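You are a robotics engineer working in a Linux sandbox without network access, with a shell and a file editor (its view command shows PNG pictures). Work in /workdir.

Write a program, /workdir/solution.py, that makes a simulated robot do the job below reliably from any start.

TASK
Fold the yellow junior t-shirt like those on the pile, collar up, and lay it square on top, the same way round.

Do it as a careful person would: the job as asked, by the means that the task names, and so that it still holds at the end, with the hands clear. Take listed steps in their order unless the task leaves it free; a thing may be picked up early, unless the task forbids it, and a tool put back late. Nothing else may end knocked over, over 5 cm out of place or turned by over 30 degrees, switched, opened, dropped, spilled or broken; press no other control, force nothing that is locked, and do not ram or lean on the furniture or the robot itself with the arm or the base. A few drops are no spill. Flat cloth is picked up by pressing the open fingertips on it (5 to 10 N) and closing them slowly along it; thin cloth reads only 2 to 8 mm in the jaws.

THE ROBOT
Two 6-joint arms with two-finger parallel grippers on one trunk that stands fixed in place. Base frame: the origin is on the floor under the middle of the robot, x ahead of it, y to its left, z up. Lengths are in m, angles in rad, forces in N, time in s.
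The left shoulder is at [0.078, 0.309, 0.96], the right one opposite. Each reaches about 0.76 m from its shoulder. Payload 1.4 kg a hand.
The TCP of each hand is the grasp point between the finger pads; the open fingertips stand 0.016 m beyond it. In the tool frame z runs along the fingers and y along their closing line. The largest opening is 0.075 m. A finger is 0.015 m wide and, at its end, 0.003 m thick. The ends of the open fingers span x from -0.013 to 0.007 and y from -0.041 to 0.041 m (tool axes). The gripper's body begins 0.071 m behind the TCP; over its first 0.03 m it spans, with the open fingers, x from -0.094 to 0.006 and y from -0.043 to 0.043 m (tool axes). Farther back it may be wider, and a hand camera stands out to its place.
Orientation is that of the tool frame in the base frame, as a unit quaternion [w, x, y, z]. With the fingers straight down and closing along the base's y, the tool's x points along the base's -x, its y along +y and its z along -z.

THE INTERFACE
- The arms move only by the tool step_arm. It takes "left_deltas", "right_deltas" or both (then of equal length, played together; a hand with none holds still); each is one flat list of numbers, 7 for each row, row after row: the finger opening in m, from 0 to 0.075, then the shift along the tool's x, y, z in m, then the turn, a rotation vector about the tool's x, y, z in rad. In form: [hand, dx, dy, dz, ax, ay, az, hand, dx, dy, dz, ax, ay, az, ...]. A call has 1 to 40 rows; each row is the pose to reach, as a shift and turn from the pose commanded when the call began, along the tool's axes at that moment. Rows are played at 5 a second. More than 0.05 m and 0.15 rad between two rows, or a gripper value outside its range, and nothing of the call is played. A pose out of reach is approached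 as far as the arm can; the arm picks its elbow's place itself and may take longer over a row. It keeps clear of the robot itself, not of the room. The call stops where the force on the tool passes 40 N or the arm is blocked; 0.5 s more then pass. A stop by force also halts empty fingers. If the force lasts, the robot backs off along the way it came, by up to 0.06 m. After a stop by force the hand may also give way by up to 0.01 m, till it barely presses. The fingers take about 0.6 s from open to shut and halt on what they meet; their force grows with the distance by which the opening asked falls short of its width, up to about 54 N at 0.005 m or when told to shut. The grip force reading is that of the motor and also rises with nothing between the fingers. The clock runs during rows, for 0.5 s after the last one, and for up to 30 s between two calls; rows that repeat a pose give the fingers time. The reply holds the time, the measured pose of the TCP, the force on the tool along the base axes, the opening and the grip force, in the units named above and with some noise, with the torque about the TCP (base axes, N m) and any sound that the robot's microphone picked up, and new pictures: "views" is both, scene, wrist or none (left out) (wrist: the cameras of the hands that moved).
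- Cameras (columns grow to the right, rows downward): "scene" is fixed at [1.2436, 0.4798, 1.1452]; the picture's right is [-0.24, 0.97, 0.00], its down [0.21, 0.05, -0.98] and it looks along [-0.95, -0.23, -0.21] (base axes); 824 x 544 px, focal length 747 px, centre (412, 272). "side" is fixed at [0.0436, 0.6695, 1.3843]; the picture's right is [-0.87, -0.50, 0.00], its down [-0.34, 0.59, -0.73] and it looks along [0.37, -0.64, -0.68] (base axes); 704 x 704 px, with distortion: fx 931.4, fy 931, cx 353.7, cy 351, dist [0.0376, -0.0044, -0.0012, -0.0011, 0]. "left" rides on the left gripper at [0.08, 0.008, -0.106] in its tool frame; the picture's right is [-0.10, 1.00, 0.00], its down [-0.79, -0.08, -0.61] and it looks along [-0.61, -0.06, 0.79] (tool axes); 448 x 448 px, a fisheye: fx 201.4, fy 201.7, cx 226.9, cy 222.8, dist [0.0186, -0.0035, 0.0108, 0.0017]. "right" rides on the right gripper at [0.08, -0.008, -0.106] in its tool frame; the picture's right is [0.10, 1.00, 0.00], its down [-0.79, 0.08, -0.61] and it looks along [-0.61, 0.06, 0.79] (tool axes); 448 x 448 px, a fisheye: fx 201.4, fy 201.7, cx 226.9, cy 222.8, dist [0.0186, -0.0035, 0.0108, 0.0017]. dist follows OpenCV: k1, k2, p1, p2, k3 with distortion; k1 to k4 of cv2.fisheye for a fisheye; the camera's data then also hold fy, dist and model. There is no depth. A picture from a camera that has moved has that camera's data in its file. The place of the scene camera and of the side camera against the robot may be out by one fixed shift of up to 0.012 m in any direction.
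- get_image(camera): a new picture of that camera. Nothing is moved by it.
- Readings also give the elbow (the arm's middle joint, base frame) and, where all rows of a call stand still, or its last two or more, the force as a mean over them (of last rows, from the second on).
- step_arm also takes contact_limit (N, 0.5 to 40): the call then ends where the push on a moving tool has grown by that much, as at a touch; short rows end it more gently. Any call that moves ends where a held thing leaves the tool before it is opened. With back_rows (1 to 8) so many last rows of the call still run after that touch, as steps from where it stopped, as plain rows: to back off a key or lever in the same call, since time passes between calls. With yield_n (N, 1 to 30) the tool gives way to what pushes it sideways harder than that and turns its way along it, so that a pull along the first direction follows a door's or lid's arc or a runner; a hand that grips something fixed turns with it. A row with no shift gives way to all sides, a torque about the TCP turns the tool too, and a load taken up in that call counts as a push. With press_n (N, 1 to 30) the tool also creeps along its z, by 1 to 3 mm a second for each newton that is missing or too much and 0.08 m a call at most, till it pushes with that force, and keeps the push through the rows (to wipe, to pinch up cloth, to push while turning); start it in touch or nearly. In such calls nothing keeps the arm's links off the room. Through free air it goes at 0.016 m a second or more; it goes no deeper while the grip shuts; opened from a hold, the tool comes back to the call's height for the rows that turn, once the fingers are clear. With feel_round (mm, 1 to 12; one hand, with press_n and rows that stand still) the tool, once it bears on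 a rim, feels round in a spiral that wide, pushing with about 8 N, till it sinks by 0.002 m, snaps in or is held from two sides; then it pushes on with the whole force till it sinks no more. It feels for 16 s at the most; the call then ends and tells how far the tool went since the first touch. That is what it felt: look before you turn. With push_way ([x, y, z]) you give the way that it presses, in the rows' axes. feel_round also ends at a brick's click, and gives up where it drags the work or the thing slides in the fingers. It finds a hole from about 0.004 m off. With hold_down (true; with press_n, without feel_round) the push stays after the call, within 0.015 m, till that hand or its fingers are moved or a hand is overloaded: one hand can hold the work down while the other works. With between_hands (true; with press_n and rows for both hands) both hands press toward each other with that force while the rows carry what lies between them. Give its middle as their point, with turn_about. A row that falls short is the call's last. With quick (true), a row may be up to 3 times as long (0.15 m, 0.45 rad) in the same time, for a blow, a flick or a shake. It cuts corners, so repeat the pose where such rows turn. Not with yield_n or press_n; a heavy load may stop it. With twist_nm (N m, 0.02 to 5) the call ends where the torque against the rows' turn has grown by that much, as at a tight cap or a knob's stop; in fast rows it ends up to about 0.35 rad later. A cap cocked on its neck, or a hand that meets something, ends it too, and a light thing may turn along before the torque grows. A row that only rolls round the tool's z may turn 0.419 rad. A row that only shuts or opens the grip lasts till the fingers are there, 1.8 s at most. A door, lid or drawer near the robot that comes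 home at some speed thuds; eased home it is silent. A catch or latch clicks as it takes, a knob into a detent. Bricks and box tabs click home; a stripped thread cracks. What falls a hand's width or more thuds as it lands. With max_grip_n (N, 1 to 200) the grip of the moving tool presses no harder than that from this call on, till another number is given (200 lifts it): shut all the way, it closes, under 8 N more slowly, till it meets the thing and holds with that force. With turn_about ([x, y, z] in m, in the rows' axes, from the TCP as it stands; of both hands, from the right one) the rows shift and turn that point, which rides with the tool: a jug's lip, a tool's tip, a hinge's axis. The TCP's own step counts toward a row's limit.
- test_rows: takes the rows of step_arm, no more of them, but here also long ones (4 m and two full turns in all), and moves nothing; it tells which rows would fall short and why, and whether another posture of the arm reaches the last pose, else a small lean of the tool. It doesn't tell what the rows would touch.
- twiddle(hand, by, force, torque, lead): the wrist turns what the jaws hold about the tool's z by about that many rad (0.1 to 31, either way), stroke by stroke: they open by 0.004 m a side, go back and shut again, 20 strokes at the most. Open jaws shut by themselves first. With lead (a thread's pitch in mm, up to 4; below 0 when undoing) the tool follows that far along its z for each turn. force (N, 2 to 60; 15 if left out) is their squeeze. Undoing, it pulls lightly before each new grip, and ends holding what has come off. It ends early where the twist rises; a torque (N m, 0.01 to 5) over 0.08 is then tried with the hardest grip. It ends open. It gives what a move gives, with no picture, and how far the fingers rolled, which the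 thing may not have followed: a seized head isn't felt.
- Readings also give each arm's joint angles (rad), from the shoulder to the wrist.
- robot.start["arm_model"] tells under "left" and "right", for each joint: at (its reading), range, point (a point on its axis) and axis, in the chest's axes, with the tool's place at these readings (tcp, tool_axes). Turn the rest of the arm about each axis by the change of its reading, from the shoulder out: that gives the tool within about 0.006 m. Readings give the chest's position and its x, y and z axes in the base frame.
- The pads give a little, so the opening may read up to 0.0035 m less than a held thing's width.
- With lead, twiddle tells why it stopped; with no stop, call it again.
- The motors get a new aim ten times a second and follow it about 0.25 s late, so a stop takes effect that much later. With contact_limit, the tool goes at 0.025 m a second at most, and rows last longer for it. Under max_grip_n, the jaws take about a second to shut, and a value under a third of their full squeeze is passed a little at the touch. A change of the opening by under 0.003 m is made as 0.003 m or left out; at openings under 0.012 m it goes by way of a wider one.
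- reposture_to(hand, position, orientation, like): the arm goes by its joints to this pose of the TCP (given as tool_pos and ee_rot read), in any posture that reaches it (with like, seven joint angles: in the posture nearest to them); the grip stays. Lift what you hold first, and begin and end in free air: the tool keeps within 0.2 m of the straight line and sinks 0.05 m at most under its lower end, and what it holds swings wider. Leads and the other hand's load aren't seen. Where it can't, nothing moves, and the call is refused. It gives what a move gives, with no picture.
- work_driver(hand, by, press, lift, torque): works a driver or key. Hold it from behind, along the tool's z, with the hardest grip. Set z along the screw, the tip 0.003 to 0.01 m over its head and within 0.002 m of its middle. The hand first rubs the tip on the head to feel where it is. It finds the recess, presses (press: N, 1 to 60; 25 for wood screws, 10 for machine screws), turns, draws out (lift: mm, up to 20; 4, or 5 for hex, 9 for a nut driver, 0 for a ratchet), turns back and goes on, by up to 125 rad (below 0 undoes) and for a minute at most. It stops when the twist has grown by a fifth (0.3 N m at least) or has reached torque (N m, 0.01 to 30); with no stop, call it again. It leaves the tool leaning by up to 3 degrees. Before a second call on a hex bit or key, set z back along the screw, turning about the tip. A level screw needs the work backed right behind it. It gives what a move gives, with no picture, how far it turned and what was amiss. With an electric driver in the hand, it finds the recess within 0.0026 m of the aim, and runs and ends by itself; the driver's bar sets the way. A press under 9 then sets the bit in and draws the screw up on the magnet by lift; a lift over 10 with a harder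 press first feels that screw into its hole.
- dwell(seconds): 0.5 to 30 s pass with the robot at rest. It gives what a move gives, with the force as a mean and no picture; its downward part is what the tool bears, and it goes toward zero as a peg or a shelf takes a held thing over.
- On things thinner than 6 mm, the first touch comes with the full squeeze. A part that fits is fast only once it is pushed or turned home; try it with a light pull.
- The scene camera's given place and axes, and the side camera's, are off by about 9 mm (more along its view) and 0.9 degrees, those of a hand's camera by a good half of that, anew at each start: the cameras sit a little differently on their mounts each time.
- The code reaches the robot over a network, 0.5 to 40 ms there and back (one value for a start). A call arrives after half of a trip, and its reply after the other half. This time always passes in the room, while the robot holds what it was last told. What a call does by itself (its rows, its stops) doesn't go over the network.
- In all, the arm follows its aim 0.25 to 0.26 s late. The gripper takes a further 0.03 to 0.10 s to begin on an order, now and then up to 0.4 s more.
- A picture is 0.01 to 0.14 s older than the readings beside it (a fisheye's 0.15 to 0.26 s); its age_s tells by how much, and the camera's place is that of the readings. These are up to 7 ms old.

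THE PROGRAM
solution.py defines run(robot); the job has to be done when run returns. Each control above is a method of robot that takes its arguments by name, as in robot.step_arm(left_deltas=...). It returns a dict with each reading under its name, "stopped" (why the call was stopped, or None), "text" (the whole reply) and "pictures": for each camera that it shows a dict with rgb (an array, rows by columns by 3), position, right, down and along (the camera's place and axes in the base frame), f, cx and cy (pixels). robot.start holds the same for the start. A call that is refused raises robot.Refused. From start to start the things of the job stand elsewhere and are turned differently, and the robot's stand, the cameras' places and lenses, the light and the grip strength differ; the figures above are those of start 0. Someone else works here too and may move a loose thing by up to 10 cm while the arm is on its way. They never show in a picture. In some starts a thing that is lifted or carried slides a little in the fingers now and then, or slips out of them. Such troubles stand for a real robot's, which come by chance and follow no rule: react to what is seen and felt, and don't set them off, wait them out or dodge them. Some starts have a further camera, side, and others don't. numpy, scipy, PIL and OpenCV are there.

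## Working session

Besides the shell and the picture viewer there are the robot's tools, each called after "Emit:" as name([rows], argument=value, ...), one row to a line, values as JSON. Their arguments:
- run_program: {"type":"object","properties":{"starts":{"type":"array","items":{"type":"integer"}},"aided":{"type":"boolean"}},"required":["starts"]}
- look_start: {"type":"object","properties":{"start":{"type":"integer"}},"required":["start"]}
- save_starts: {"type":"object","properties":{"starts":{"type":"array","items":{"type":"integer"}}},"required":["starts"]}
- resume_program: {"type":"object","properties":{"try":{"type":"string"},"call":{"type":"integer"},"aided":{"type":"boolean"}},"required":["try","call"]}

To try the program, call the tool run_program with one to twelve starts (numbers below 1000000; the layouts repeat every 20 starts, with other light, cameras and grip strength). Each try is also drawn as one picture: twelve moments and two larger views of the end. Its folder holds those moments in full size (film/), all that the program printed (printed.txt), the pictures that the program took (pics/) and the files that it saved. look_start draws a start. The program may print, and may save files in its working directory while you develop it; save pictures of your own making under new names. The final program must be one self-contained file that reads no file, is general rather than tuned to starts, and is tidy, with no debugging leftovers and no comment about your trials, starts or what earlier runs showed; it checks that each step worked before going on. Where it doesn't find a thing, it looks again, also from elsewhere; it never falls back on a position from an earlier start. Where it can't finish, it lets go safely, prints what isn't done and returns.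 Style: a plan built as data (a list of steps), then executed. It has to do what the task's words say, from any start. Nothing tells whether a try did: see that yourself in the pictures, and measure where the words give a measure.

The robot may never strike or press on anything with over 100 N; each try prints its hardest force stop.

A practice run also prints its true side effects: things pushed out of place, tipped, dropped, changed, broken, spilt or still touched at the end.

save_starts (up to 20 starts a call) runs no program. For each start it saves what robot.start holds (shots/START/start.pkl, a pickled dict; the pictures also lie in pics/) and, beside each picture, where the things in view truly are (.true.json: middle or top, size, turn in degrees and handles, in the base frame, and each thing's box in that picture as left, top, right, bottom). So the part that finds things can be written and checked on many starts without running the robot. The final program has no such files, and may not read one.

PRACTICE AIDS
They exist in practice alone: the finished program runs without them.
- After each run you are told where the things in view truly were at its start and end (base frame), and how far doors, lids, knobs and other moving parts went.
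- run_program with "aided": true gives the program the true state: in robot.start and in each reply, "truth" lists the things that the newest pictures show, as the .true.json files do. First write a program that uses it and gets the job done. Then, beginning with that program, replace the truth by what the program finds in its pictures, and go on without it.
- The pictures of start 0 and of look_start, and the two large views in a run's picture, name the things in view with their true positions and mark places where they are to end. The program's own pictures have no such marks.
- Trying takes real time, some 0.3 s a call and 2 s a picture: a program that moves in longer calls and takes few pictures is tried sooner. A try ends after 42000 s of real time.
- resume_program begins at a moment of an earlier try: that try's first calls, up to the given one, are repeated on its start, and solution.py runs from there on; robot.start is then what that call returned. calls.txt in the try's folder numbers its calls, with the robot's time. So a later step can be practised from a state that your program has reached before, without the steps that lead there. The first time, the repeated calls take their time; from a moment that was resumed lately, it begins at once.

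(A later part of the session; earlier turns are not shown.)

```bash
cd /workdir; cat src/a_head.py src/b_arm.py
```

```text
"""Fold the loose t-shirt like those on the pile and lay it square on top."""
import re
from collections import namedtuple

import cv2
import numpy as np
from numpy import radians as rad
from scipy import ndimage
from scipy.optimize import least_squares, minimize
from scipy.spatial import ConvexHull
from scipy.spatial.transform import Rotation

HANDS = ("left", "right")
TABLE = 0.738  # height of the table top
TRAVEL = 0.90  # fingertips at this height clear all that lies on the table
PILE_TOP = 0.802
HALF = np.array([0.1145, 0.0945])  # half the pile's length and width
FOLD_LINE = 0.098  # from the shirt's middle to where its side is folded under
PRINT_LEVEL = 0.793  # height of the print on the pile
# The middles of the print's flag and green from the middle of a folded shirt: toward the collar, to the left.
FLAG, GREEN = np.array([0.003, -0.007, 0.0]), np.array([-0.056, 0.0015, 0.0])
UP = np.array([0.0, 0.0, 1.0])

Pose = namedtuple("Pose", "tip frame")
Place = namedtuple("Place", "middle heading")  # on the table; a shirt's heading points to its collar


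class Setback(Exception):
    """A step did not work and has to be done again."""


class Crumpled(Setback):
    """The shirt has to be opened out anew."""


def unit(angle):
    return np.stack([np.cos(angle), np.sin(angle), np.zeros_like(angle, float)], -1)


def at(point, z):
    return np.array([point[0], point[1], z])


def bearing(vector):
    return np.arctan2(vector[..., 1], vector[..., 0])


def wrap(angle):
    return (angle + np.pi) % (2 * np.pi) - np.pi


def length(vector):
    return np.linalg.norm(vector, axis=-1)


def combinations(*values):
    """Every combination of the values, as one flat array for each."""
    return [grid.ravel() for grid in np.meshgrid(*values, indexing="ij")]


def select(record, index):
    return type(record)(*(field[index] for field in record))


def turn(axis, angle):
    """Rotation matrices about the base axis 0, 1 or 2."""
    angle = np.asarray(angle, float)
    i, j = (axis + 1) % 3, (axis + 2) % 3
    matrix = np.zeros(angle.shape + (3, 3))
    matrix[..., axis, axis] = 1
    matrix[..., i, i] = matrix[..., j, j] = np.cos(angle)
    matrix[..., j, i] = np.sin(angle)
    matrix[..., i, j] = -np.sin(angle)
    return matrix


def spin(vector):
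    """Rotation matrices from rotation vectors."""
    vector = np.asarray(vector, float)
    return Rotation.from_rotvec(vector.reshape(-1, 3)).as_matrix().reshape(vector.shape + (3,))


def rotvec(first, second):
    """The turn from one frame to another, in the axes of the first."""
    return Rotation.from_matrix(np.swapaxes(first, -1, -2) @ second).as_rotvec()


def downward(yaw, tilt=0.0, toward=None):
    """Fingers down, the camera looking along yaw; then the tips swung by tilt toward a heading."""
    toward = yaw if toward is None else toward
    return turn(2, toward) @ turn(1, -tilt) @ turn(2, yaw - toward) @ np.diag([-1.0, 1.0, -1.0])


def abreast(middle, ahead, width, lean=0.0, tilt=0.0):
    """Both hands side by side, cameras outward, the tips leaning together and tilted ahead."""
    swing = spin(-tilt * unit(ahead + np.pi / 2))
    return {hand: Pose(middle + side * width / 2 * unit(ahead + np.pi / 2),
                       swing @ downward(ahead - side * np.pi / 2, lean))
            for hand, side in zip(HANDS, (1, -1))}
# ---------------------------------------------------------------- the arms

class Arm:
    """Kinematics of one arm. Joints: heading, shoulder, elbow, wrist pitch, wrist yaw, roll."""

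    UPPER, FORE, BEND, WRIST, SHOULDER = 0.264, 0.2522, 0.24, 0.0739, 0.02
    TIP = np.array([-0.003, 0.0, 0.016])  # fingertip from the TCP, tool axes
    HAND = np.array([0.0437, 0.0, 0.1665]) + TIP  # fingertip from the wrist
    LOW = np.array([-2.5, -1.5, 0.0, -1.536, -1.536, -2.059])
    HIGH = np.array([2.5, 2.059, 3.054, 1.536, 1.536, 2.059])
    STIFFNESS = np.array([46.0, 70.0, 65.0, 20.0, 10.0, 4.0])
    # How far friction keeps each joint behind its aim, at least and for the weight it bears; how far it sags.
    FRICTION, FRICTION_BY_WEIGHT, SAG = np.array([[4.8, 2, 9, 8.5, 8, 8], [0, 9.5, 0, 0, 0, 0], [0, 2, 2, 1, 0, 0]]) / 1000
    # Outermost points of the hand from the fingertip: camera, rail ends, motor.
    CORNERS = np.array([[0.086, 0, -0.138], [-0.037, 0.065, -0.116], [-0.037, -0.065, -0.116],
                        [-0.087, 0, -0.116]])
    # The arm as balls: link, centre in the link's axes, radius.
    BALLS = np.array([
        (0, 0, 0, .12, .04), (0, 0, 0, .2, .046), (0, 0, 0, .273, .062),
        (1, -.035, 0, .06, .062), (1, -.032, 0, .121, .04), (1, 0, 0, .186, .036),
        (2, 0, 0, .013, .048), (2, 0, 0, .083, .036), (2, -.069, 0, .076, .034),
        (3, -.047, 0, -.14, .034), (3, -.05, .03, -.095, .028), (3, -.05, -.03, -.095, .028),
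        (3, -.085, 0, -.095, .02), (3, .085, 0, -.13, .018), (3, -.02, 0, -.05, .022),
        (3, 0, 0, -.01, .01)])
    # Errors found by calibration: joint zeros, sag under weight, camera turn, camera shift, base shift.
    USUAL = np.r_[np.zeros(6), rad([0, 0.25, -1.3, 0.6, 0.5, 0]), np.zeros(9)]
    SPREAD = np.r_[[0.04] * 6, rad([0.01, 0.1, 0.4, 0.3, 0.5, 0.3]), [0.007] * 3, [0.004] * 3, [0.01] * 3]

    def __init__(self, hand):
        self.nominal_base = np.array([0.06, 0.3 if hand == "left" else -0.3, 0.96])
        self.errors = self.USUAL.copy()
        self.parked = self.solve(self.base * [1, 1.4, 1] + [0.3, 0, 0], downward(0))[0]

    @property
    def base(self):
        return self.nominal_base + self.errors[18:]

    def links(self, q):
        """Origin and frame of upper arm, forearm, wrist and hand (the last at the fingertip)."""
        heading = turn(2, q[..., 0])
        upper = heading @ turn(1, q[..., 1])
        fore = upper @ turn(1, q[..., 2] - self.BEND)
        wrist = upper @ turn(1, q[..., 2] + q[..., 3])
        tool = wrist @ turn(0, -q[..., 4]) @ turn(2, q[..., 5])
        shoulder = self.base + self.SHOULDER * heading[..., 0]
        elbow = shoulder + self.UPPER * upper[..., 2]
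        hinge = elbow + self.FORE * fore[..., 2]
        tip = hinge + self.WRIST * wrist[..., 2] + tool @ self.HAND
        return [Pose(shoulder, upper), Pose(elbow, fore), Pose(hinge, wrist), Pose(tip, tool)]

    def pose(self, q):
        return self.links(q)[3]

    def solve(self, tip, frame):
        """Joints for a pose, and the arm's length that is left to spare."""
        wrist = tip - frame @ self.HAND - self.base
        heading = np.arctan2(wrist[..., 1], wrist[..., 0])
        local = turn(2, -heading) @ frame
        pitch = np.arctan2(local[..., 0, 2], local[..., 2, 2]) % (2 * np.pi)
        local = turn(1, -pitch) @ local
        yaw = np.arcsin(np.clip(local[..., 1, 2], -1, 1))
        roll = np.arctan2(-local[..., 0, 1], local[..., 0, 0])
        out = np.hypot(wrist[..., 0], wrist[..., 1]) - self.SHOULDER - self.WRIST * np.sin(pitch)
        up = wrist[..., 2] - self.WRIST * np.cos(pitch)
        span = np.hypot(out, up)
        bend = np.arccos(np.clip((span ** 2 - self.UPPER ** 2 - self.FORE ** 2)
                                 / (2 * self.UPPER * self.FORE), -1, 1))
        shoulder = np.arctan2(out, up) - np.arctan2(self.FORE * np.sin(bend),
                                                    self.UPPER + self.FORE * np.cos(bend))
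        elbow = bend + self.BEND
        q = np.stack([heading, shoulder, elbow, pitch - shoulder - elbow, yaw, roll], -1)
        return q, self.UPPER + self.FORE - span

    def freedom(self, q, spare, tip, frame):
        """How far a posture is from joint limits, full stretch and the robot's own beam."""
        read = q - self.errors[:6]
        limits = np.minimum(read - self.LOW, self.HIGH - read).min(-1)
        points = tip[..., None, :] + np.vstack([self.CORNERS, np.zeros(3)]) @ np.swapaxes(frame, -1, -2)
        beam = np.maximum(points[..., 0] - 0.185, abs(points[..., 1]) - 0.53).min(-1)
        wrist = (tip - frame @ self.HAND - [0.205, np.inf, 0.89]).max(-1)
        return np.minimum(limits, 8 * np.minimum(spare, np.minimum(beam, wrist)))

    def postures(self, tip, frame):
        """Joints, frames and freedom for poses, the roll being given up where it runs out."""
        roll = self.solve(tip, frame)[0][..., 5] - self.errors[5]
        frame = frame @ turn(2, np.clip(roll, -1.93, 1.93) - roll)
        q, spare = self.solve(tip, frame)
        return q, frame, self.freedom(q, spare, np.broadcast_to(tip, q.shape[:-1] + (3,)), frame)

    def balls(self, q):
        """The balls' centres where the robot itself takes them to be."""
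        links = self.links(q - self.errors[:6])
        return np.stack([links[int(b[0])].tip + links[int(b[0])].frame @ b[1:4] for b in self.BALLS], -2) - self.errors[18:]

    def axes(self, q):
        """A point on each joint's axis, and its direction."""
        upper, fore, wrist, hand = self.links(q)
        centre = wrist.tip + self.WRIST * wrist.frame[..., 2]
        across = upper.frame[..., 1]
        return (np.stack([self.base + 0 * centre, upper.tip, fore.tip, wrist.tip, centre, centre], -2),
                np.stack([UP + 0 * centre, across, across, across, -wrist.frame[..., 0],
                          hand.frame[..., 2]], -2))

    def torques(self, q, point, force):
        points, directions = self.axes(q)
        return (np.cross(point[..., None, :] - points, force) * directions).sum(-1)

    def weight(self, q):
        """The torque of the arm's weight in each joint, as a share of its usual size."""
        points = self.axes(q)[0]
        hand = points[..., 4, :] + self.pose(q).frame @ [0.005, 0, 0.05]
        masses = [(points[..., 1:3, :].mean(-2), 1.4, 2), (points[..., 2:4, :].mean(-2), 1.0, 3),
                  (points[..., 4, :], 0.8, 4), (hand, 0.7, 6)]
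        total = sum(self.torques(q, centre, -9.8 * mass * UP) * (np.arange(6) < borne_by)
                    for centre, mass, borne_by in masses)
        return total / [1, 8, 5, 1, 0.5, 0.5]

    def misreading(self, q):
        """True joint angles less those that the motors read."""
        return self.errors[:6] + self.errors[6:12] * self.weight(q)

    def as_read(self, q):
        return q - self.misreading(q - self.misreading(q))

    def pressing(self, q, force):
        """The aim under which the soft arm stays at q and pushes with that force."""
        return q + self.torques(q, self.pose(q).tip, force[..., None, :]) / self.STIFFNESS

    def trailing(self, path):
        """By how much the joints stay short of their aim along a path, from its second posture on."""
        senses = np.tanh(np.diff(path, axis=0) / (0.3 * length(np.diff(self.pose(path).tip, axis=0))[:, None] + 1e-6))
        return np.vstack([np.zeros(6), (self.FRICTION + self.FRICTION_BY_WEIGHT * self.weight(path[1:])) * senses - self.SAG])


def gap(left, right):
    """Clearance between two arms given as balls."""
    radii = Arm.BALLS[:, 4]
    distance = np.linalg.norm(left[..., :, None, :] - right[..., None, :, :], axis=-1)
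    return (distance - radii[:, None] - radii).min((-1, -2))


class Motion:
    """Moves the arms. Poses are true ones; what the motors are told is corrected for their errors."""

    LEANS = rad(np.array([(out, side) for out in np.arange(-40, 105, 4) for side in np.arange(-32, 33, 8)]))
    GAP = 0.028
    log = staticmethod(lambda *a: None)  # DEV

    def __init__(self, robot):
        self.robot = robot
        self.reply = robot.start
        self.arms = {hand: Arm(hand) for hand in HANDS}
        self.aim = {hand: self.reading(hand) for hand in HANDS}
        self.jaws = {hand: min(0.075, self.opening(hand)) for hand in HANDS}

    def reading(self, hand):
        w, x, y, z = self.reply[hand + "_ee_rot"]
        frame = Rotation.from_quat([x, y, z, w]).as_matrix()
        arm = self.arms[hand]
        return arm.solve(self.reply[hand + "_tool_pos"] + frame @ Arm.TIP + arm.errors[18:], frame)[0]

    def opening(self, hand):
        return self.reply[hand + "_opening"]

    def aimed(self, hand):
        return self.aim[hand] + self.arms[hand].misreading(self.aim[hand])

    def reached(self, hand):
        q = self.reading(hand)
        return q + self.arms[hand].misreading(q)

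    def pose(self, hand):
        return self.arms[hand].pose(self.aimed(hand))

    def lag(self, hand):
        return self.arms[hand].pose(self.reached(hand)).tip - self.pose(hand).tip

    def height(self, hand):
        return self.arms[hand].pose(self.reached(hand)).tip[2]

    def play(self, rows, jaws=None, views="none", tries=3, **options):
        """Send rows of joint angles; jaws is one opening, or one for each row."""
        count = len(next(iter(rows.values())))
        deltas, ends = {}, {}
        for hand, q in rows.items():
            arm = self.arms[hand]
            aims = arm.as_read(np.asarray(q)[:40])
            openings = np.broadcast_to(self.jaws[hand] if jaws is None else jaws, count)[:40]
            start, poses = arm.pose(self.aim[hand]), arm.pose(aims)
            shift = (poses.tip - start.tip - (poses.frame - start.frame) @ Arm.TIP) @ start.frame
            deltas[hand + "_deltas"] = np.column_stack([openings, shift, rotvec(start.frame, poses.frame)]).ravel().tolist()
            ends[hand] = aims[-1], float(openings[-1])
        self.reply = self.robot.step_arm(views=views if count <= 40 else "none", **deltas, **options)
        stopped, short = self.reply["stopped"], re.search(r"out of reach.*?row (\d+)", self.reply["text"])
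        for hand, (aim, opening) in ends.items():
            self.aim[hand], self.jaws[hand] = aim, opening
            if stopped or short:
                self.aim_anew(hand, settle=not stopped)
        if stopped or (short and not tries):
            raise Setback(f"a move ended early ({stopped or 'out of reach'})")
        if short or count > 40:
            first, lead = (min(int(short[1]), count - 1), 3) if short else (40, 1)
            rest = {hand: [*np.linspace(self.aimed(hand), q[first], lead + 1)[1:], *q[first + 1:]] for hand, q in rows.items()}
            if np.ndim(jaws):
                jaws = [jaws[first]] * lead + list(jaws[first + 1:])
            self.play(rest, jaws, views, tries - bool(short), **options)

    def aim_anew(self, hand, settle):
        """Take up the aim from where the hand is; after a pose out of reach the robot has to be told so."""
        self.aim[hand] = self.reading(hand)
        if settle:
            try:
                position, orientation, like = (np.asarray(self.reply[f"{hand}_{name}"]).tolist()
                                               for name in ("tool_pos", "ee_rot", "joint angles"))
                self.reply = self.robot.reposture_to(hand=hand, position=position, orientation=orientation, like=like)
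            except self.robot.Refused:
                pass

    def follow(self, paths, speed, hold=0, **options):
        """Play closely spaced joint paths at a steady pace."""
        pace = 1e-6
        for hand, q in paths.items():
            tip, frame = self.arms[hand].pose(q)
            shifts = np.linalg.norm(np.diff(tip - frame @ Arm.TIP, axis=0), axis=1)
            turns = np.linalg.norm(rotvec(frame[:-1], frame[1:]), axis=1)
            pace = np.maximum(pace, np.maximum(shifts / (speed / 5), turns / 0.13))
        clock = np.r_[0, np.cumsum(pace)]
        count = int(np.ceil(clock[-1]))
        times = np.arange(1, count + hold + 1) / count * clock[-1]
        self.play({hand: np.column_stack([np.interp(times, clock, joint) for joint in q.T])
                   for hand, q in paths.items()}, **options)

    def options(self, hand, pose, level, before=None):
        """Postures that lean away from a pose, with the cost of each."""
        arm = self.arms[hand]
        heading = bearing(pose.tip - arm.base)
        leans = self.LEANS @ [unit(heading - np.pi / 2), unit(heading)]
        q, frame, freedom = arm.postures(pose.tip, spin(leans) @ pose.frame)
        lowest = pose.tip[2] + (frame[:, 2] @ Arm.CORNERS.T).min(-1)
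        fault = 40 * np.maximum(0, 0.1 - freedom) + 150 * np.maximum(0, TABLE + 0.025 - lowest)
        cost = self.LEANS ** 2 @ [1, 1.5] + level * frame[:, 2, 1] ** 2 + fault
        if before is not None:
            cost = cost + 0.3 * ((q - before) ** 2).sum(-1)
        return q, cost

    def pick(self, options):
        """The cheapest of the hands' postures that keep the arms apart, and their cost."""
        best = []
        for hand in HANDS:
            q, cost = options.get(hand, (self.aimed(hand)[None], np.zeros(1)))
            order = np.argsort(cost)[:60]
            best.append((q[order], cost[order]))
        for count in (1, 12, 60):
            left, right = (self.arms[hand].balls(q[:count]) for hand, (q, _) in zip(HANDS, best))
            tight = np.maximum(0, self.GAP - gap(left[:, None], right[None]))
            if not tight.all():
                break
        total = best[0][1][:count, None] + best[1][1][None, :count] + 150 * tight
        picks = np.unravel_index(total.argmin(), total.shape)
        return {hand: q[i] for hand, (q, _), i in zip(HANDS, best, picks) if hand in options}, total.min()

    def choose(self, poses, level=0.0, before=None):
        """Joints as near to the poses as reach and room allow, and their cost."""
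        return self.pick({hand: self.options(hand, pose, level, before and before[hand])
                          for hand, pose in poses.items()})

    def carry(self, waypoints, speed=0.15, exact=False, **options):
        """Move the fingertips along straight lines through waypoints, each a pose for each hand."""
        last = {hand: self.pose(hand) for hand in waypoints[0]}
        chosen = [{hand: self.aimed(hand) for hand in last}]
        for goal in waypoints:
            shifts = {hand: goal[hand].tip - last[hand].tip for hand in last}
            turns = {hand: rotvec(last[hand].frame, goal[hand].frame) for hand in last}
            count = int(max(length(shifts[hand]) / 0.03 + length(turns[hand]) / 0.25 for hand in last)) + 1
            for share in np.arange(1, count + 1) / count:
                poses = {hand: Pose(tip + share * shifts[hand], frame @ spin(share * turns[hand]))
                         for hand, (tip, frame) in last.items()}
                chosen.append(self.choose(poses, before=chosen[-1])[0])
            last = goal
        paths = {hand: np.array([q[hand] for q in chosen]) for hand in last}
        self.follow({hand: q + exact * self.arms[hand].trailing(q) for hand, q in paths.items()}, speed, **options)

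    def sweep(self, hand, poses, forces, speed):
        """Move one fingertip exactly along straight lines, making up for friction and for the forces it exerts."""
        def densely(first, rest):
            rows = np.vstack([first, rest])
            return np.vstack([first, *(np.linspace(a, b, 9)[1:] for a, b in zip(rows, rows[1:]))])

        arm, start = self.arms[hand], self.reached(hand)
        tips = densely(arm.pose(start).tip, poses.tip)
        q = arm.solve(tips, arm.pose(densely(start, arm.solve(*poses)[0])).frame)[0]
        aims = arm.pressing(q, densely(np.zeros(3), forces)) + arm.trailing(q)
        self.follow({hand: np.vstack([self.aimed(hand), aims[1:]])}, speed)

    def sink(self, hand):
        """Lower a hand in small steps till it stands on the table; gives the height read there."""
        for _ in range(7):
            before, (tip, frame) = self.height(hand), self.pose(hand)
            self.play({hand: [self.arms[hand].solve(tip - 0.006 * UP, frame)[0]]})
            self.log('    sink %.4f' % (before - self.height(hand)))  # DEV
            if before - self.height(hand) < 0.003 and before < TABLE + 0.02:
                break
        return self.height(hand)

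    def push(self, hand, poses, forces):
        """From above, feel for the table, then go through these poses on it, just clear of it."""
        tip, frame = select(poses, [0, 0])
        self.sweep(hand, Pose(tip + np.outer([0.05, 0.013], UP), frame), np.zeros((2, 3)), 0.08)
        level = self.sink(hand) - tip[0, 2]
        self.log('    level %.4f' % level)  # DEV
        self.sweep(hand, Pose(poses.tip + (0.0055 + (level if -0.008 < level < 0.016 else 0)) * UP, poses.frame), forces, 0.06)
        self.log('    end %.4f' % (self.height(hand) - poses.tip[-1, 2] - level))  # DEV
        self.rise([hand])

    def shift(self, shifts, speed=0.15, **options):
        """Move hands by a vector each, without turning them."""
        poses = {hand: self.pose(hand) for hand in shifts}
        self.carry([{hand: Pose(tip + shifts[hand], frame) for hand, (tip, frame) in poses.items()}],
                   speed, **options)

    def glide(self, joints, **options):
        """Go through free air by the joints, on a route that keeps the arms apart and off the work."""
        start = {hand: self.aimed(hand) for hand in HANDS}
        goal = {**start, **joints}
        parked = {hand: arm.parked for hand, arm in self.arms.items()}
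        detours = [[], [{**start, "left": goal["left"]}], [{**start, "right": goal["right"]}],
                   [{**start, "left": parked["left"]}, {**goal, "left": parked["left"]}],
                   [{**start, "right": parked["right"]}, {**goal, "right": parked["right"]}], [parked]]
        routes = []
        for detour in detours:
            stops = [start, *detour, goal]
            paths = {hand: np.vstack([np.linspace(a[hand], b[hand], 30) for a, b in zip(stops, stops[1:])])
                     for hand in HANDS}
            routes.append((self.hazard(paths), len(routes), paths))
            if routes[-1][0] < 0.002:
                break
        paths = min(routes)[2]
        self.follow({hand: q for hand, q in paths.items() if hand in joints or np.ptp(q, axis=0).any()},
                    0.22, **options)

    def hazard(self, paths):
        """By how much a route comes too near the other arm, the robot's beam or the work."""
        def worse(values, enough):
            return max(0, min(enough, values[0], values[-1]) - values.min())

        total = worse(gap(*(self.arms[hand].balls(paths[hand]) for hand in HANDS)), self.GAP)
        for hand, q in paths.items():
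            tip, frame = self.arms[hand].pose(q)
            total += worse(tip[:, 2], TRAVEL - 0.03) + worse(self.arms[hand].freedom(q, 1, tip, frame), 0.05)
        return total

    def hover(self, spots, park=False):
        """Go to above these poses; the other hand may be sent out of the way."""
        options = {hand: (arm.parked[None], np.zeros(1)) for hand, arm in self.arms.items() if park}
        for hand, (tip, frame) in spots.items():
            options[hand] = self.options(hand, Pose(at(tip, max(TRAVEL - 0.01, tip[2] + 0.05)), frame), 0)
        self.glide(self.pick(options)[0])

    def rise(self, hands):
        self.shift({hand: max(0.02, TRAVEL - self.pose(hand).tip[2]) * UP for hand in hands}, 0.12)

    def touch(self, spots):
        """Lower the fingertips till they meet what lies at these poses; gives how they trailed in the air."""
        self.carry([{hand: Pose(tip + 0.03 * UP, frame) for hand, (tip, frame) in spots.items()}], 0.12, hold=1)
        lags = {hand: self.lag(hand) for hand in spots}
        free = dict(spots)
        for height in np.arange(0.002, -0.035, -0.008):
            self.follow({hand: np.array([self.aimed(hand), self.arms[hand].solve(tip - lags[hand] + height * UP, frame)[0]])
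                         for hand, (tip, frame) in free.items()}, 0.06)
            free = {hand: spot for hand, spot in free.items() if (self.lag(hand) - lags[hand])[2] < 0.004}
            if not free:
                return lags
        raise Setback("the fingertips met nothing")

    def levelled(self, spots):
        """Poses near these in which both fingertips of each hand are on one level, and their cost."""
        options, twists = {}, rad([0, -20, 20, -40, 40])
        for hand, (tip, frame) in spots.items():
            q, costs = zip(*(self.options(hand, Pose(tip, turn(2, twist) @ frame), 12) for twist in twists))
            options[hand] = np.concatenate(q), (costs + 1.5 * twists[:, None] ** 2).ravel()
        joints, cost = self.pick(options)
        return {hand: self.arms[hand].pose(q) for hand, q in joints.items()}, cost

    def pinch(self, spots, jaws, force=8.0):
        """Press the open fingertips on the cloth at these poses and close them along it."""
        self.jaws.update(dict.fromkeys(spots, jaws))
        self.hover(spots)
        lags = self.touch(spots)
        rows = {}
        for hand, (tip, frame) in spots.items():
            arm = self.arms[hand]
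            tip = at(tip, min(self.height(hand), tip[2] + 0.008)) - lags[hand] * [1, 1, 0.5]
            aim = arm.pressing(arm.solve(tip, frame)[0], -force * UP)
            rows[hand] = [(self.aimed(hand) + aim) / 2] + [aim - [0, 0.0005 * row, 0, 0, 0, 0] for row in range(7)]
        self.play(rows, [jaws] * 2 + [0] * 6, max_grip_n=40)

    def tension(self):
        """By how much the cloth between the hands holds them back."""
        across = self.pose("left").tip - self.pose("right").tip
        return (self.lag("right") - self.lag("left")) @ across / length(across)

    def let_go(self, hands, jaws=0.03):
        """Open the fingers, draw them back out of the cloth and rise."""
        self.play({hand: [self.aimed(hand)] * 3 for hand in hands}, jaws)
        self.shift({hand: -0.05 * self.pose(hand).frame[:, 2] for hand in hands}, 0.1)
        self.rise(hands)
```

```bash
cd /workdir; cat src/c_view.py src/d_find.py
```

```text
# ---------------------------------------------------------------- the hand cameras

class Lens:
    """A hand camera: its fisheye and where it rides on the hand."""

    JAWS = 0.015  # pictures are taken at this opening
    # The outline of the own gripper in the picture.
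    GRIPPER = np.array([[200, 187], [250, 187], [264, 214], [305, 258], [318, 295], [345, 315], [347, 358],
                        [305, 380], [310, 448], [150, 448], [155, 382], [116, 358], [114, 318], [140, 292],
                        [150, 258], [188, 215]])

    def __init__(self, picture, hand):
        self.centre, self.focal = np.array([picture["cx"], picture["cy"]]), np.array([picture["f"], picture["fy"]])
        self.distortion = [*picture["dist"][::-1], 1]
        axes = Rotation.from_matrix(np.column_stack([picture[k] for k in ("right", "down", "along")])).as_matrix()
        self.mount = Pose((picture["position"] - hand.tip) @ hand.frame, hand.frame.T @ axes)
        self.sight = self.rays(np.indices(picture["rgb"].shape[:2])[::-1].transpose(1, 2, 0))
        self.clear = cv2.fillPoly((self.sight[..., 2] > np.cos(1.09)).astype(np.uint8), [self.GRIPPER], 0)

    def bend(self, angle):
        return angle * np.polyval(self.distortion, angle ** 2)

    def rays(self, pixels):
        """Unit rays in the camera's axes."""
        flat = (pixels - self.centre) / self.focal
        seen = length(flat)[..., None] + 1e-12
        angles = np.linspace(0, 1.4, 400)
        angle = np.interp(seen, self.bend(angles), angles)
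        return np.concatenate([np.sin(angle) * flat / seen, np.cos(angle)], -1)

    def pixels(self, rays):
        radius = length(rays[..., :2])[..., None] + 1e-12
        angle = np.minimum(np.arctan2(radius, rays[..., 2:]), 1.6)
        return self.bend(angle) * rays[..., :2] / radius * self.focal + self.centre

    def vantages(self, arm, points, over):
        """Postures for a look at the points from above a spot, with the cost of each."""
        shifts = np.arange(-0.15, 0.16, 0.05)
        yaw, tilt, x, y, z = combinations(rad(np.arange(-90, 91, 30)), rad(np.arange(-15, 61, 15)),
                                          shifts, shifts, [1.04, 1.09, 1.14])
        heading = bearing(over - arm.base)
        places = at(over, 0) + np.column_stack([x, y, z])
        frames = downward(heading + yaw, tilt, heading)
        tips = places - frames @ self.mount.tip
        q, _, freedom = arm.postures(tips, frames)
        pixels = self.pixels((points - places[:, None]) @ frames @ self.mount.frame)
        depth = cv2.distanceTransform(np.pad(self.clear, 1), cv2.DIST_L2, 3)[1:-1, 1:-1]
        shown = np.minimum(1, cv2.remap(depth, pixels.astype(np.float32), None, cv2.INTER_LINEAR) / 20).mean(1)
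        fault = 40 * np.maximum(0, 0.15 - freedom) + 100 * np.maximum(0, TRAVEL - tips[:, 2])
        return q, 3 * (1 - shown) + 12 * (x ** 2 + y ** 2) + z - 1 + 0.02 * yaw ** 2 + fault


class View:
    """A picture from a hand camera, with the camera's true place."""

    def __init__(self, hand, lens, rgb, readings, arms):
        self.hand, self.lens, self.rgb, self.q = hand, lens, rgb, readings[hand]
        self.weight = arms[hand].weight(self.q)
        tip, frame = arms[hand].pose(self.q)
        self.position, self.axes = tip + frame @ lens.mount.tip, frame @ lens.mount.frame
        self.clear = self.unobstructed(readings, arms)
        self.yellow, self.red, self.green = self.colours()

    def pixels(self, points):
        return self.lens.pixels((points - self.position) @ self.axes)

    def sample(self, image, points):
        """The image's values where the points (a grid of them) appear."""
        return cv2.remap(image.astype(np.float32), self.pixels(points).astype(np.float32), None, cv2.INTER_LINEAR)

    def ground(self, pixels, z):
        """The points at height z that the pixels show."""
        rays = self.lens.rays(np.asarray(pixels, float)) @ self.axes.T
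        return self.position + rays * (z - self.position[2]) / np.minimum(rays[..., 2:], -1e-3)

    def unobstructed(self, readings, arms):
        """The pixels that show neither the lens's rim nor the robot's arms."""
        clear = self.lens.clear > 0
        other = HANDS[self.hand == "left"]
        for centre, radius in zip(arms[other].balls(readings[other] + arms[other].errors[:6]), Arm.BALLS[:, 4] + 0.025):
            local = (centre - self.position) @ self.axes
            distance = np.linalg.norm(local)
            clear &= self.lens.sight @ local < np.sqrt(max(distance ** 2 - radius ** 2, 0))
        return clear

    def colours(self):
        """Masks of the shirts and of the red and the green of their print, with the colour cast taken out."""
        rgb = cv2.GaussianBlur(self.rgb, (0, 0), 0.7).astype(np.float32) + 4
        below = self.clear & (self.lens.sight @ self.axes[2] < -0.4)
        pale = below & (rgb.min(-1) > 0.7 * rgb.max(-1))
        grey = np.median(rgb[pale], axis=0) if pale.sum() > 500 else np.full(3, 128.0)
        red, green, blue = np.moveaxis(rgb / grey, -1, 0)
        strongest = np.maximum(red, green)
        limit = np.where(rgb.max(-1) > 250, 0.85, 0.62)
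        yellow = self.clear & (strongest > 0.16) & ((blue < limit * strongest) | (red < 0.88 * green))
        holes, _ = ndimage.label(ndimage.binary_fill_holes(yellow) & ~yellow)
        yellow |= (np.bincount(holes.ravel()) < 200)[holes]
        inner = ndimage.binary_erosion(yellow)
        tone = np.log(red / green)
        tone -= np.median(tone[inner & below]) if (inner & below).sum() > 500 else 0.18
        return yellow, inner & (tone > 0.27), inner & (tone < -0.19)

    def landmarks(self):
        """Rays and descriptors of landmarks, and whether each belongs to the room rather than a shirt."""
        grey = cv2.createCLAHE(2, (4, 4)).apply(cv2.cvtColor(self.rgb, cv2.COLOR_RGB2GRAY))
        points, looks = cv2.SIFT_create(700, contrastThreshold=0.02).detectAndCompute(grey, self.clear.astype(np.uint8))
        pixels = np.array([point.pt for point in points]).reshape(-1, 2) - 0.25
        looks = np.sqrt(looks / looks.sum(1, keepdims=True)) if points else np.zeros((0, 128))
        near_cloth = ndimage.binary_dilation(self.yellow, iterations=8)
        return self.lens.rays(pixels), looks, ~near_cloth[tuple(pixels.astype(int).T[::-1])]


def shared_landmarks(first, second, landmarks):
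    """Pairs of rays under which two views see the same landmarks."""
    (rays, looks, _), (other_rays, other_looks, _) = landmarks[first], landmarks[second]
    if min(len(rays), len(other_rays)) < 6:
        return np.zeros((0, 2, 3))
    likeness = looks @ other_looks.T
    index, partner = np.arange(len(likeness)), likeness.argmax(1)
    mutual = likeness.argmax(0)[partner] == index
    best = likeness[index, partner]
    likeness[index, partner] = 0
    pairs = np.stack([rays, other_rays[partner]], 1)
    baseline = second.position - first.position
    miss = (np.cross(baseline, pairs[:, 0] @ first.axes.T) * (pairs[:, 1] @ second.axes.T)).sum(1)
    good = mutual & (1 - best < 0.55 * (1 - likeness.max(1))) & (abs(miss) < 0.16 * length(baseline))
    return pairs[good][:50] if good.sum() >= 6 and length(baseline) > 0.04 else pairs[:0]


def fingertip_ray(views):
    """The ray to the point between the fingertips, which stay dark in all pictures of one camera."""
    left, top = 186, 170
    lit = np.percentile([view.rgb[top:top + 62, left:left + 80].max(-1) for view in views], 80, axis=0)
    lit = cv2.resize(lit, None, fx=4, fy=4, interpolation=cv2.INTER_CUBIC)
    labels, count = ndimage.label(lit < (np.percentile(lit[-50:], 20) + np.percentile(lit[:100], 25)) / 2)
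    if count < 2:
        return None
    ends = []
    for label in np.argsort(np.bincount(labels.ravel())[1:])[-2:] + 1:
        rows, columns = np.nonzero(labels == label)
        ends.append([columns[rows < rows.min() + 16].mean(), rows.min()])
    ends = (np.array(ends) + 0.5) / 4 - 0.5 + [left, top]
    return views[0].lens.rays(ends.mean(0)) if 18 < abs(ends[0, 0] - ends[1, 0]) < 34 else None


class Calibration:
    """Finds the arms' errors from landmarks that several pictures share."""

    EDGE = np.array([0.010, 0.0, 0.0])  # the fingertips' edge that the camera sees, from their middle

    def __init__(self, arms):
        self.arms = arms
        self.views = []
        self.landmarks = {}
        self.links = np.zeros((0, 2), int)
        self.rays = np.zeros((0, 2, 3))
        self.fingertips = {}
        self.ties = []

    def forget_shirts(self):
        """Drop the landmarks on the shirts, which may have moved since."""
        self.landmarks = {view: [part[marks[2]] for part in marks] for view, marks in self.landmarks.items()}

    def add(self, view):
        self.landmarks[view] = view.landmarks()
        for number, earlier in enumerate(self.views):
            pairs = shared_landmarks(earlier, view, self.landmarks)
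            self.rays = np.concatenate([self.rays, pairs])
            self.links = np.concatenate([self.links, np.tile([number, len(self.views)], (len(pairs), 1))])
        self.views.append(view)

    def tie(self, views, pixels, z):
        """Note that these pixels all show one point on the level z."""
        if len(views) > 1:
            self.ties.append(([self.views.index(view) for view in views],
                              np.array([view.lens.rays(pixel) for view, pixel in zip(views, pixels)]), z))

    def cameras(self, errors, views):
        """Places and axes of the cameras under these errors, and how far the fingertips are misread."""
        places, axes, offsets = np.zeros((len(views), 3)), np.zeros((len(views), 3, 3)), np.zeros((len(views), 3))
        for hand, own in zip(HANDS, errors.reshape(2, -1)):
            index = [i for i, view in enumerate(views) if view.hand == hand]
            if index:
                q, weight = np.array([views[i].q for i in index]), np.array([views[i].weight for i in index])
                mount = views[index[0]].lens.mount
                tip, tool = self.arms[hand].pose(q + own[:6] + own[6:12] * weight)
                places[index] = tip + tool @ (mount.tip + own[15:18]) + own[18:] - self.arms[hand].errors[18:]
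                axes[index] = tool @ spin(own[12:15]) @ mount.frame
                offsets[index] = tip + own[18:] - self.arms[hand].pose(q).tip
        return places, axes, offsets

    def misses(self, places, axes):
        """By what angle each pair of rays fails to meet."""
        rays = np.einsum("nkij,nkj->nki", axes[self.links], self.rays)
        normals = np.cross((places[self.links[:, 1]] - places[self.links[:, 0]])[:, None], rays)
        return (normals[:, 0] * rays[:, 1]).sum(1) / np.sqrt((normals ** 2).sum((1, 2)) + 1e-9)

    def tie_misses(self, places, axes):
        """By what angles the rays to each tied point pass it."""
        misses = [np.zeros(0)]
        for index, rays, z in self.ties:
            rays = np.einsum("nij,nj->ni", axes[index], rays)
            ranges = (z - places[index, 2:]) / rays[:, 2:]
            point = np.average(places[index] + ranges * rays, axis=0, weights=ranges[:, 0] ** -4)
            misses.append((np.cross(rays, point - places[index]) / ranges).ravel())
        return np.concatenate(misses)

    def fingertip_misses(self, errors):
        """By how far each camera's ray to its own fingertips passes them."""
        misses = []
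        for hand, own in zip(HANDS, errors.reshape(2, -1)):
            mount, ray = self.fingertips[hand]
            if ray is not None:
                misses.extend(np.cross(spin(own[12:15]) @ mount.frame @ ray, self.EDGE - mount.tip - own[15:18]))
        return np.array(misses)

    def fit(self, tolerances=(0.06, 0.03, 0.015, 0.008, 0.006, 0.005, 0.005)):
        usual, spread = np.tile(Arm.USUAL, 2), np.tile(Arm.SPREAD, 2)
        for hand in HANDS:
            if hand not in self.fingertips:
                views = [view for view in self.views if view.hand == hand]
                self.fingertips[hand] = views[0].lens.mount, fingertip_ray(views)

        def residuals(errors):
            places, axes, offsets = self.cameras(errors, self.views)
            return np.r_[self.misses(places, axes) / 0.005, self.tie_misses(places, axes) / 0.002,
                         offsets.ravel() / 0.004 / np.sqrt(len(offsets)),
                         self.fingertip_misses(errors) / 0.0007, (errors - usual) / spread]

        errors = np.concatenate([self.arms[hand].errors for hand in HANDS])
        matched = len(self.links)
        tied = matched + sum(rays.size for _, rays, _ in self.ties)
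        for tolerance in tolerances:
            now = residuals(errors)
            slopes = np.array([residuals(errors + 1e-4 * step) - now for step in np.diag(spread)]) / 1e-4
            trust = np.ones(len(now))
            trust[:matched] = (1 + (now[:matched] * 0.005 / tolerance) ** 2) ** -2
            trust[matched:tied] = 1 / (1 + abs(now[matched:tied]) * 0.002 / tolerance)
            errors = errors - spread * np.linalg.solve((slopes * trust) @ slopes.T, (slopes * trust) @ now)
        for hand, own in zip(HANDS, errors.reshape(2, -1)):
            self.arms[hand].errors = own
        self.place(self.views)

    def place(self, views):
        errors = np.concatenate([self.arms[hand].errors for hand in HANDS])
        for view, position, axes, _ in zip(views, *self.cameras(errors, views)):
            view.position, view.axes = position, axes
# ---------------------------------------------------------------- finding things

def disc(radius):
    return np.hypot(*np.mgrid[-radius:radius + 1, -radius:radius + 1]) < radius + 0.5


class Plot:
    """A square grid on the table, for pictures from above."""

    def __init__(self, middle, reach, cell):
        self.middle, self.cell = at(middle, 0), cell
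        steps = np.arange(-reach, reach + cell / 2, cell)
        self.points = self.middle + np.stack(np.meshgrid(steps, steps, [0.0], indexing="ij"), -1)[:, :, 0]

    def seen(self, views, images, z):
        """Each view's image on the level z; not a number where that view is blocked."""
        points = self.points + z * UP
        return np.array([np.where(view.sample(view.clear, points) > 0.99, view.sample(image, points), np.nan)
                         for view, image in zip(views, images)])

    def cloth(self, views, z):
        """The cells on the level z that look yellow from everywhere."""
        seen = self.seen(views, [view.yellow for view in views], z)
        return (seen > 0.5).any(0) & ~(seen <= 0.5).any(0)


class Outline:
    """The convex outline of points on the table."""

    def __init__(self, points):
        self.edges = ConvexHull(np.asarray(points)[:, :2]).equations

    def depth(self, points):
        """How far points lie inside; below zero, outside."""
        return -(points[..., :2] @ self.edges[:, :2].T + self.edges[:, 2]).max(-1)


def find_table(views, pile):
    """The table top: the rectangle round the area about the shirts that looks smooth from all sides."""
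    plot = Plot(pile, 1.0, 0.005)
    logs = plot.seen(views, [np.log(view.rgb.mean(-1) + 8) for view in views], TABLE)
    slopes = np.sort(np.hypot(*np.gradient(ndimage.gaussian_filter(logs, (0, 1, 1), truncate=2), axis=(1, 2))), 0)
    slope = np.take_along_axis(slopes, np.isfinite(slopes).sum(0)[None] // 2 % len(views), 0)[0]
    near, ahead = length(plot.points - plot.middle) < 0.45, plot.points[..., 0] > 0.17
    labels, _ = ndimage.label(ndimage.binary_opening(ahead & (slope < 3 * np.nanpercentile(slope[near], 20)), disc(6)))
    top = labels == np.bincount(labels[near & (labels > 0)]).argmax()
    top |= plot.cloth(views, TABLE) & near & ahead & (length(plot.points - plot.middle) < 0.16)
    return Outline(cv2.boxPoints(cv2.minAreaRect(plot.points[top][:, :2].astype(np.float32))))


def rectangle(place, back, front, half_width):
    """Points round a rectangle about a place, or about many."""
    along, across = combinations([back, (back + front) / 2, front], [-half_width, 0, half_width])
    offsets = np.column_stack([along, across, np.zeros(9)])
    return np.asarray(place.middle)[..., None, :] + offsets @ turn(2, -np.asarray(place.heading))


def pile_points(place):
    return rectangle(place, -HALF[0], *HALF)


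Print = namedtuple("Print", "view flag green")  # a view, and the pixels of the flag and of the green under it


def blobs(view, mask, z, least, most):
    """The pixels that show the middles of the mask's patches whose area on the level z fits."""
    labels, count = ndimage.label(mask)
    rim = ndimage.binary_dilation(~view.clear, iterations=3)
    for label, box in enumerate(ndimage.find_objects(labels), 1):
        rows, columns = np.array(np.nonzero(labels[box] == label)) + [[box[0].start], [box[1].start]]
        if len(rows) >= 6 and not rim[rows, columns].any():
            pixels = np.column_stack([columns, rows])
            points = view.ground(pixels, z)
            areas = abs(np.cross(view.ground(pixels + [1, 0], z) - points, view.ground(pixels + [0, 1], z) - points)[:, 2])
            if least < areas.sum() < most:
                yield view.pixels(areas @ points / areas.sum())


def prints(views, z, near, within):
    """Every sight of the shirts' print near a spot, taken to lie on the level z."""
    found = []
    for view in views:
        green = ndimage.binary_fill_holes(ndimage.binary_closing(view.green))
        greens = list(blobs(view, green, z, 0.0011, 0.0035))
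        for flag in blobs(view, view.red, z, 0.0002, 0.0016):
            point = view.ground(flag, z)
            found += [Print(view, flag, spot) for spot in greens
                      if 0.046 < length(point - view.ground(spot, z)) < 0.07 and length(point - at(near, z)) < within]
    return found


def place_of(sights, z):
    """Where a folded shirt lies, from sights of its print; near sights count most."""
    flags, greens = (np.array([sight.view.ground(sight[part], z) for sight in sights]) for part in (1, 2))
    weights = np.linalg.norm(flags - [sight.view.position for sight in sights], axis=1) ** -4.0
    flag, green = (np.average(points, axis=0, weights=weights) for points in (flags, greens))
    heading = bearing(flag - green) - bearing(FLAG - GREEN)
    return Place(at(flag - turn(2, heading) @ FLAG, 0), wrap(heading))


def agreeing(sights, z):
    """The largest group of sights that show the print at one place."""
    flags = np.array([sight.view.ground(sight.flag, z) for sight in sights]).reshape(-1, 3)
    close = np.linalg.norm(flags[:, None] - flags, axis=-1) < 0.045
    return [sight for sight, member in zip(sights, max(close, key=sum, default=[])) if member]


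def rim(plot, cloth, step=0.002):
    """Evenly spaced points round the largest patch, anticlockwise, as complex numbers."""
    cells = max(cv2.findContours(cloth.astype(np.uint8), cv2.RETR_EXTERNAL, cv2.CHAIN_APPROX_NONE)[0], key=len)[:, 0]
    points = ndimage.gaussian_filter1d(plot.points[cells[:, 1], cells[:, 0]] @ [1, 1j, 0], 1, mode="wrap")
    points = np.r_[points, points[0]]
    way = np.r_[0, np.cumsum(abs(np.diff(points)))]
    return np.interp(np.arange(0, way[-1], step), way, points)


def flat(number):
    """The point or direction on the table that a complex number stands for."""
    return np.stack([number.real, number.imag, 0 * number.real], -1)


def right_angles(points, step=0.002):
    """Where a rim makes a clean right angle: the corner, the ways of its long and short leg, and the misfit."""
    found = []
    for points, left in ((points, 1j), (points[::-1], -1j)):
        offsets = np.arange(-32, 20)
        ideal = np.where(offsets < 0, 1, left) * offsets * step
        parts = points[(np.arange(len(points))[:, None] + offsets) % len(points)]
        ways = np.exp(1j * np.angle(parts @ (ideal - ideal.mean()).conj()))
        corners = parts.mean(1) - ways * ideal.mean()
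        misfits = np.sqrt((abs(parts - corners[:, None] - ways[:, None] * ideal) ** 2).mean(1))
        best = (misfits == ndimage.minimum_filter1d(misfits, 21, mode="wrap")) & (misfits < 0.003)
        found += zip(corners[best], -ways[best], left * ways[best], misfits[best])
    return found


class Shape:
    """The loose shirt as seen from above."""

    def __init__(self, views, plot, table, pile):
        self.plot, self.table = plot, table
        room = (table.depth(plot.points) > -0.06) & (Outline(pile_points(pile)).depth(plot.points) < -0.012)
        labels, _ = ndimage.label(ndimage.binary_opening(plot.cloth(views, TABLE + 0.004) & room, disc(round(0.004 / plot.cell))))
        self.cloth = ndimage.binary_fill_holes(labels == 1 + np.bincount(labels.ravel(), minlength=2)[1:].argmax())
        self.area = self.cloth.sum() * plot.cell ** 2
        if self.area < 0.01:
            raise Setback("the loose shirt is not in sight")
        self.sights = ndimage.binary_dilation(self.cloth, iterations=25) & (
            plot.seen(views, [view.yellow for view in views], TABLE + 0.004) > 0.5)
        self.rim = rim(plot, self.cloth)
        self.middle = plot.points[self.cloth].mean(0)

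    def cuff(self):
        """A corner that lies flat and looks square from most sides, and the ways of its long and short edge."""
        found = [angle for sight in self.sights if (sight & self.cloth).sum() > 700
                 for angle in right_angles(rim(self.plot, sight)) if abs(angle[0] - self.rim).min() < 0.018]
        if not found:
            return None
        corners, longs, shorts, misfits = map(np.array, zip(*found))
        votes = ((abs(corners[:, None] - corners) < 0.02) & (abs(longs[:, None] - longs) < 0.3)
                 & (abs(shorts[:, None] - shorts) < 0.3)) / (1 + (misfits / 0.0012) ** 2)
        return [flat(np.average(part, weights=max(votes, key=sum))) for part in (corners, longs, shorts)]

    def end(self, heading):
        """The left and the right corner of the end that points against this heading."""
        points = flat(self.rim)
        along = points @ unit(heading)
        points = points[along < along.min() + 0.14]
        return [points[(points @ unit(heading + side * 0.75 * np.pi)).argmax()] for side in (1, -1)]

    def around(self, place):
        """The rim as seen from a place: ahead and to the left, as complex numbers."""
        return (self.rim - place.middle @ [1, 1j, 0]) * np.exp(-1j * place.heading)

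    def squared(self, place):
        """The place, turned square to the shirt's straight edges behind it."""
        points = self.around(place)
        slants = np.angle((np.roll(points, 15) - np.roll(points, -15)) ** 4) / 4
        edges = (points.real < -0.06) & (abs(slants) < 0.3) & (self.table.depth(flat(self.rim)) > 0.015)
        return Place(place.middle, place.heading + (np.median(slants[edges]) if edges.any() else 0))

    def span(self, place, band):
        """How far the shirt reaches back and ahead along a band through a place."""
        points = self.around(place)
        points = points[abs(points.imag) < band].real
        return (points.min(), points.max()) if len(points) else (0.0, 0.0)

    def covers(self, place, back, front, half_width):
        """The share that the shirt covers of a rectangle about a place, as far as that is on the table."""
        inside = Outline(rectangle(place, back, front, half_width)).depth(self.plot.points) > 0
        return self.cloth[inside & (self.table.depth(self.plot.points) > 0.015)].mean()

    def outermost(self, heading):
        points = flat(self.rim)
        return points[(points @ unit(heading)).argmax()]

    def farthest(self, point):
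        points = flat(self.rim)
        return points[length(points - point).argmax()]
```

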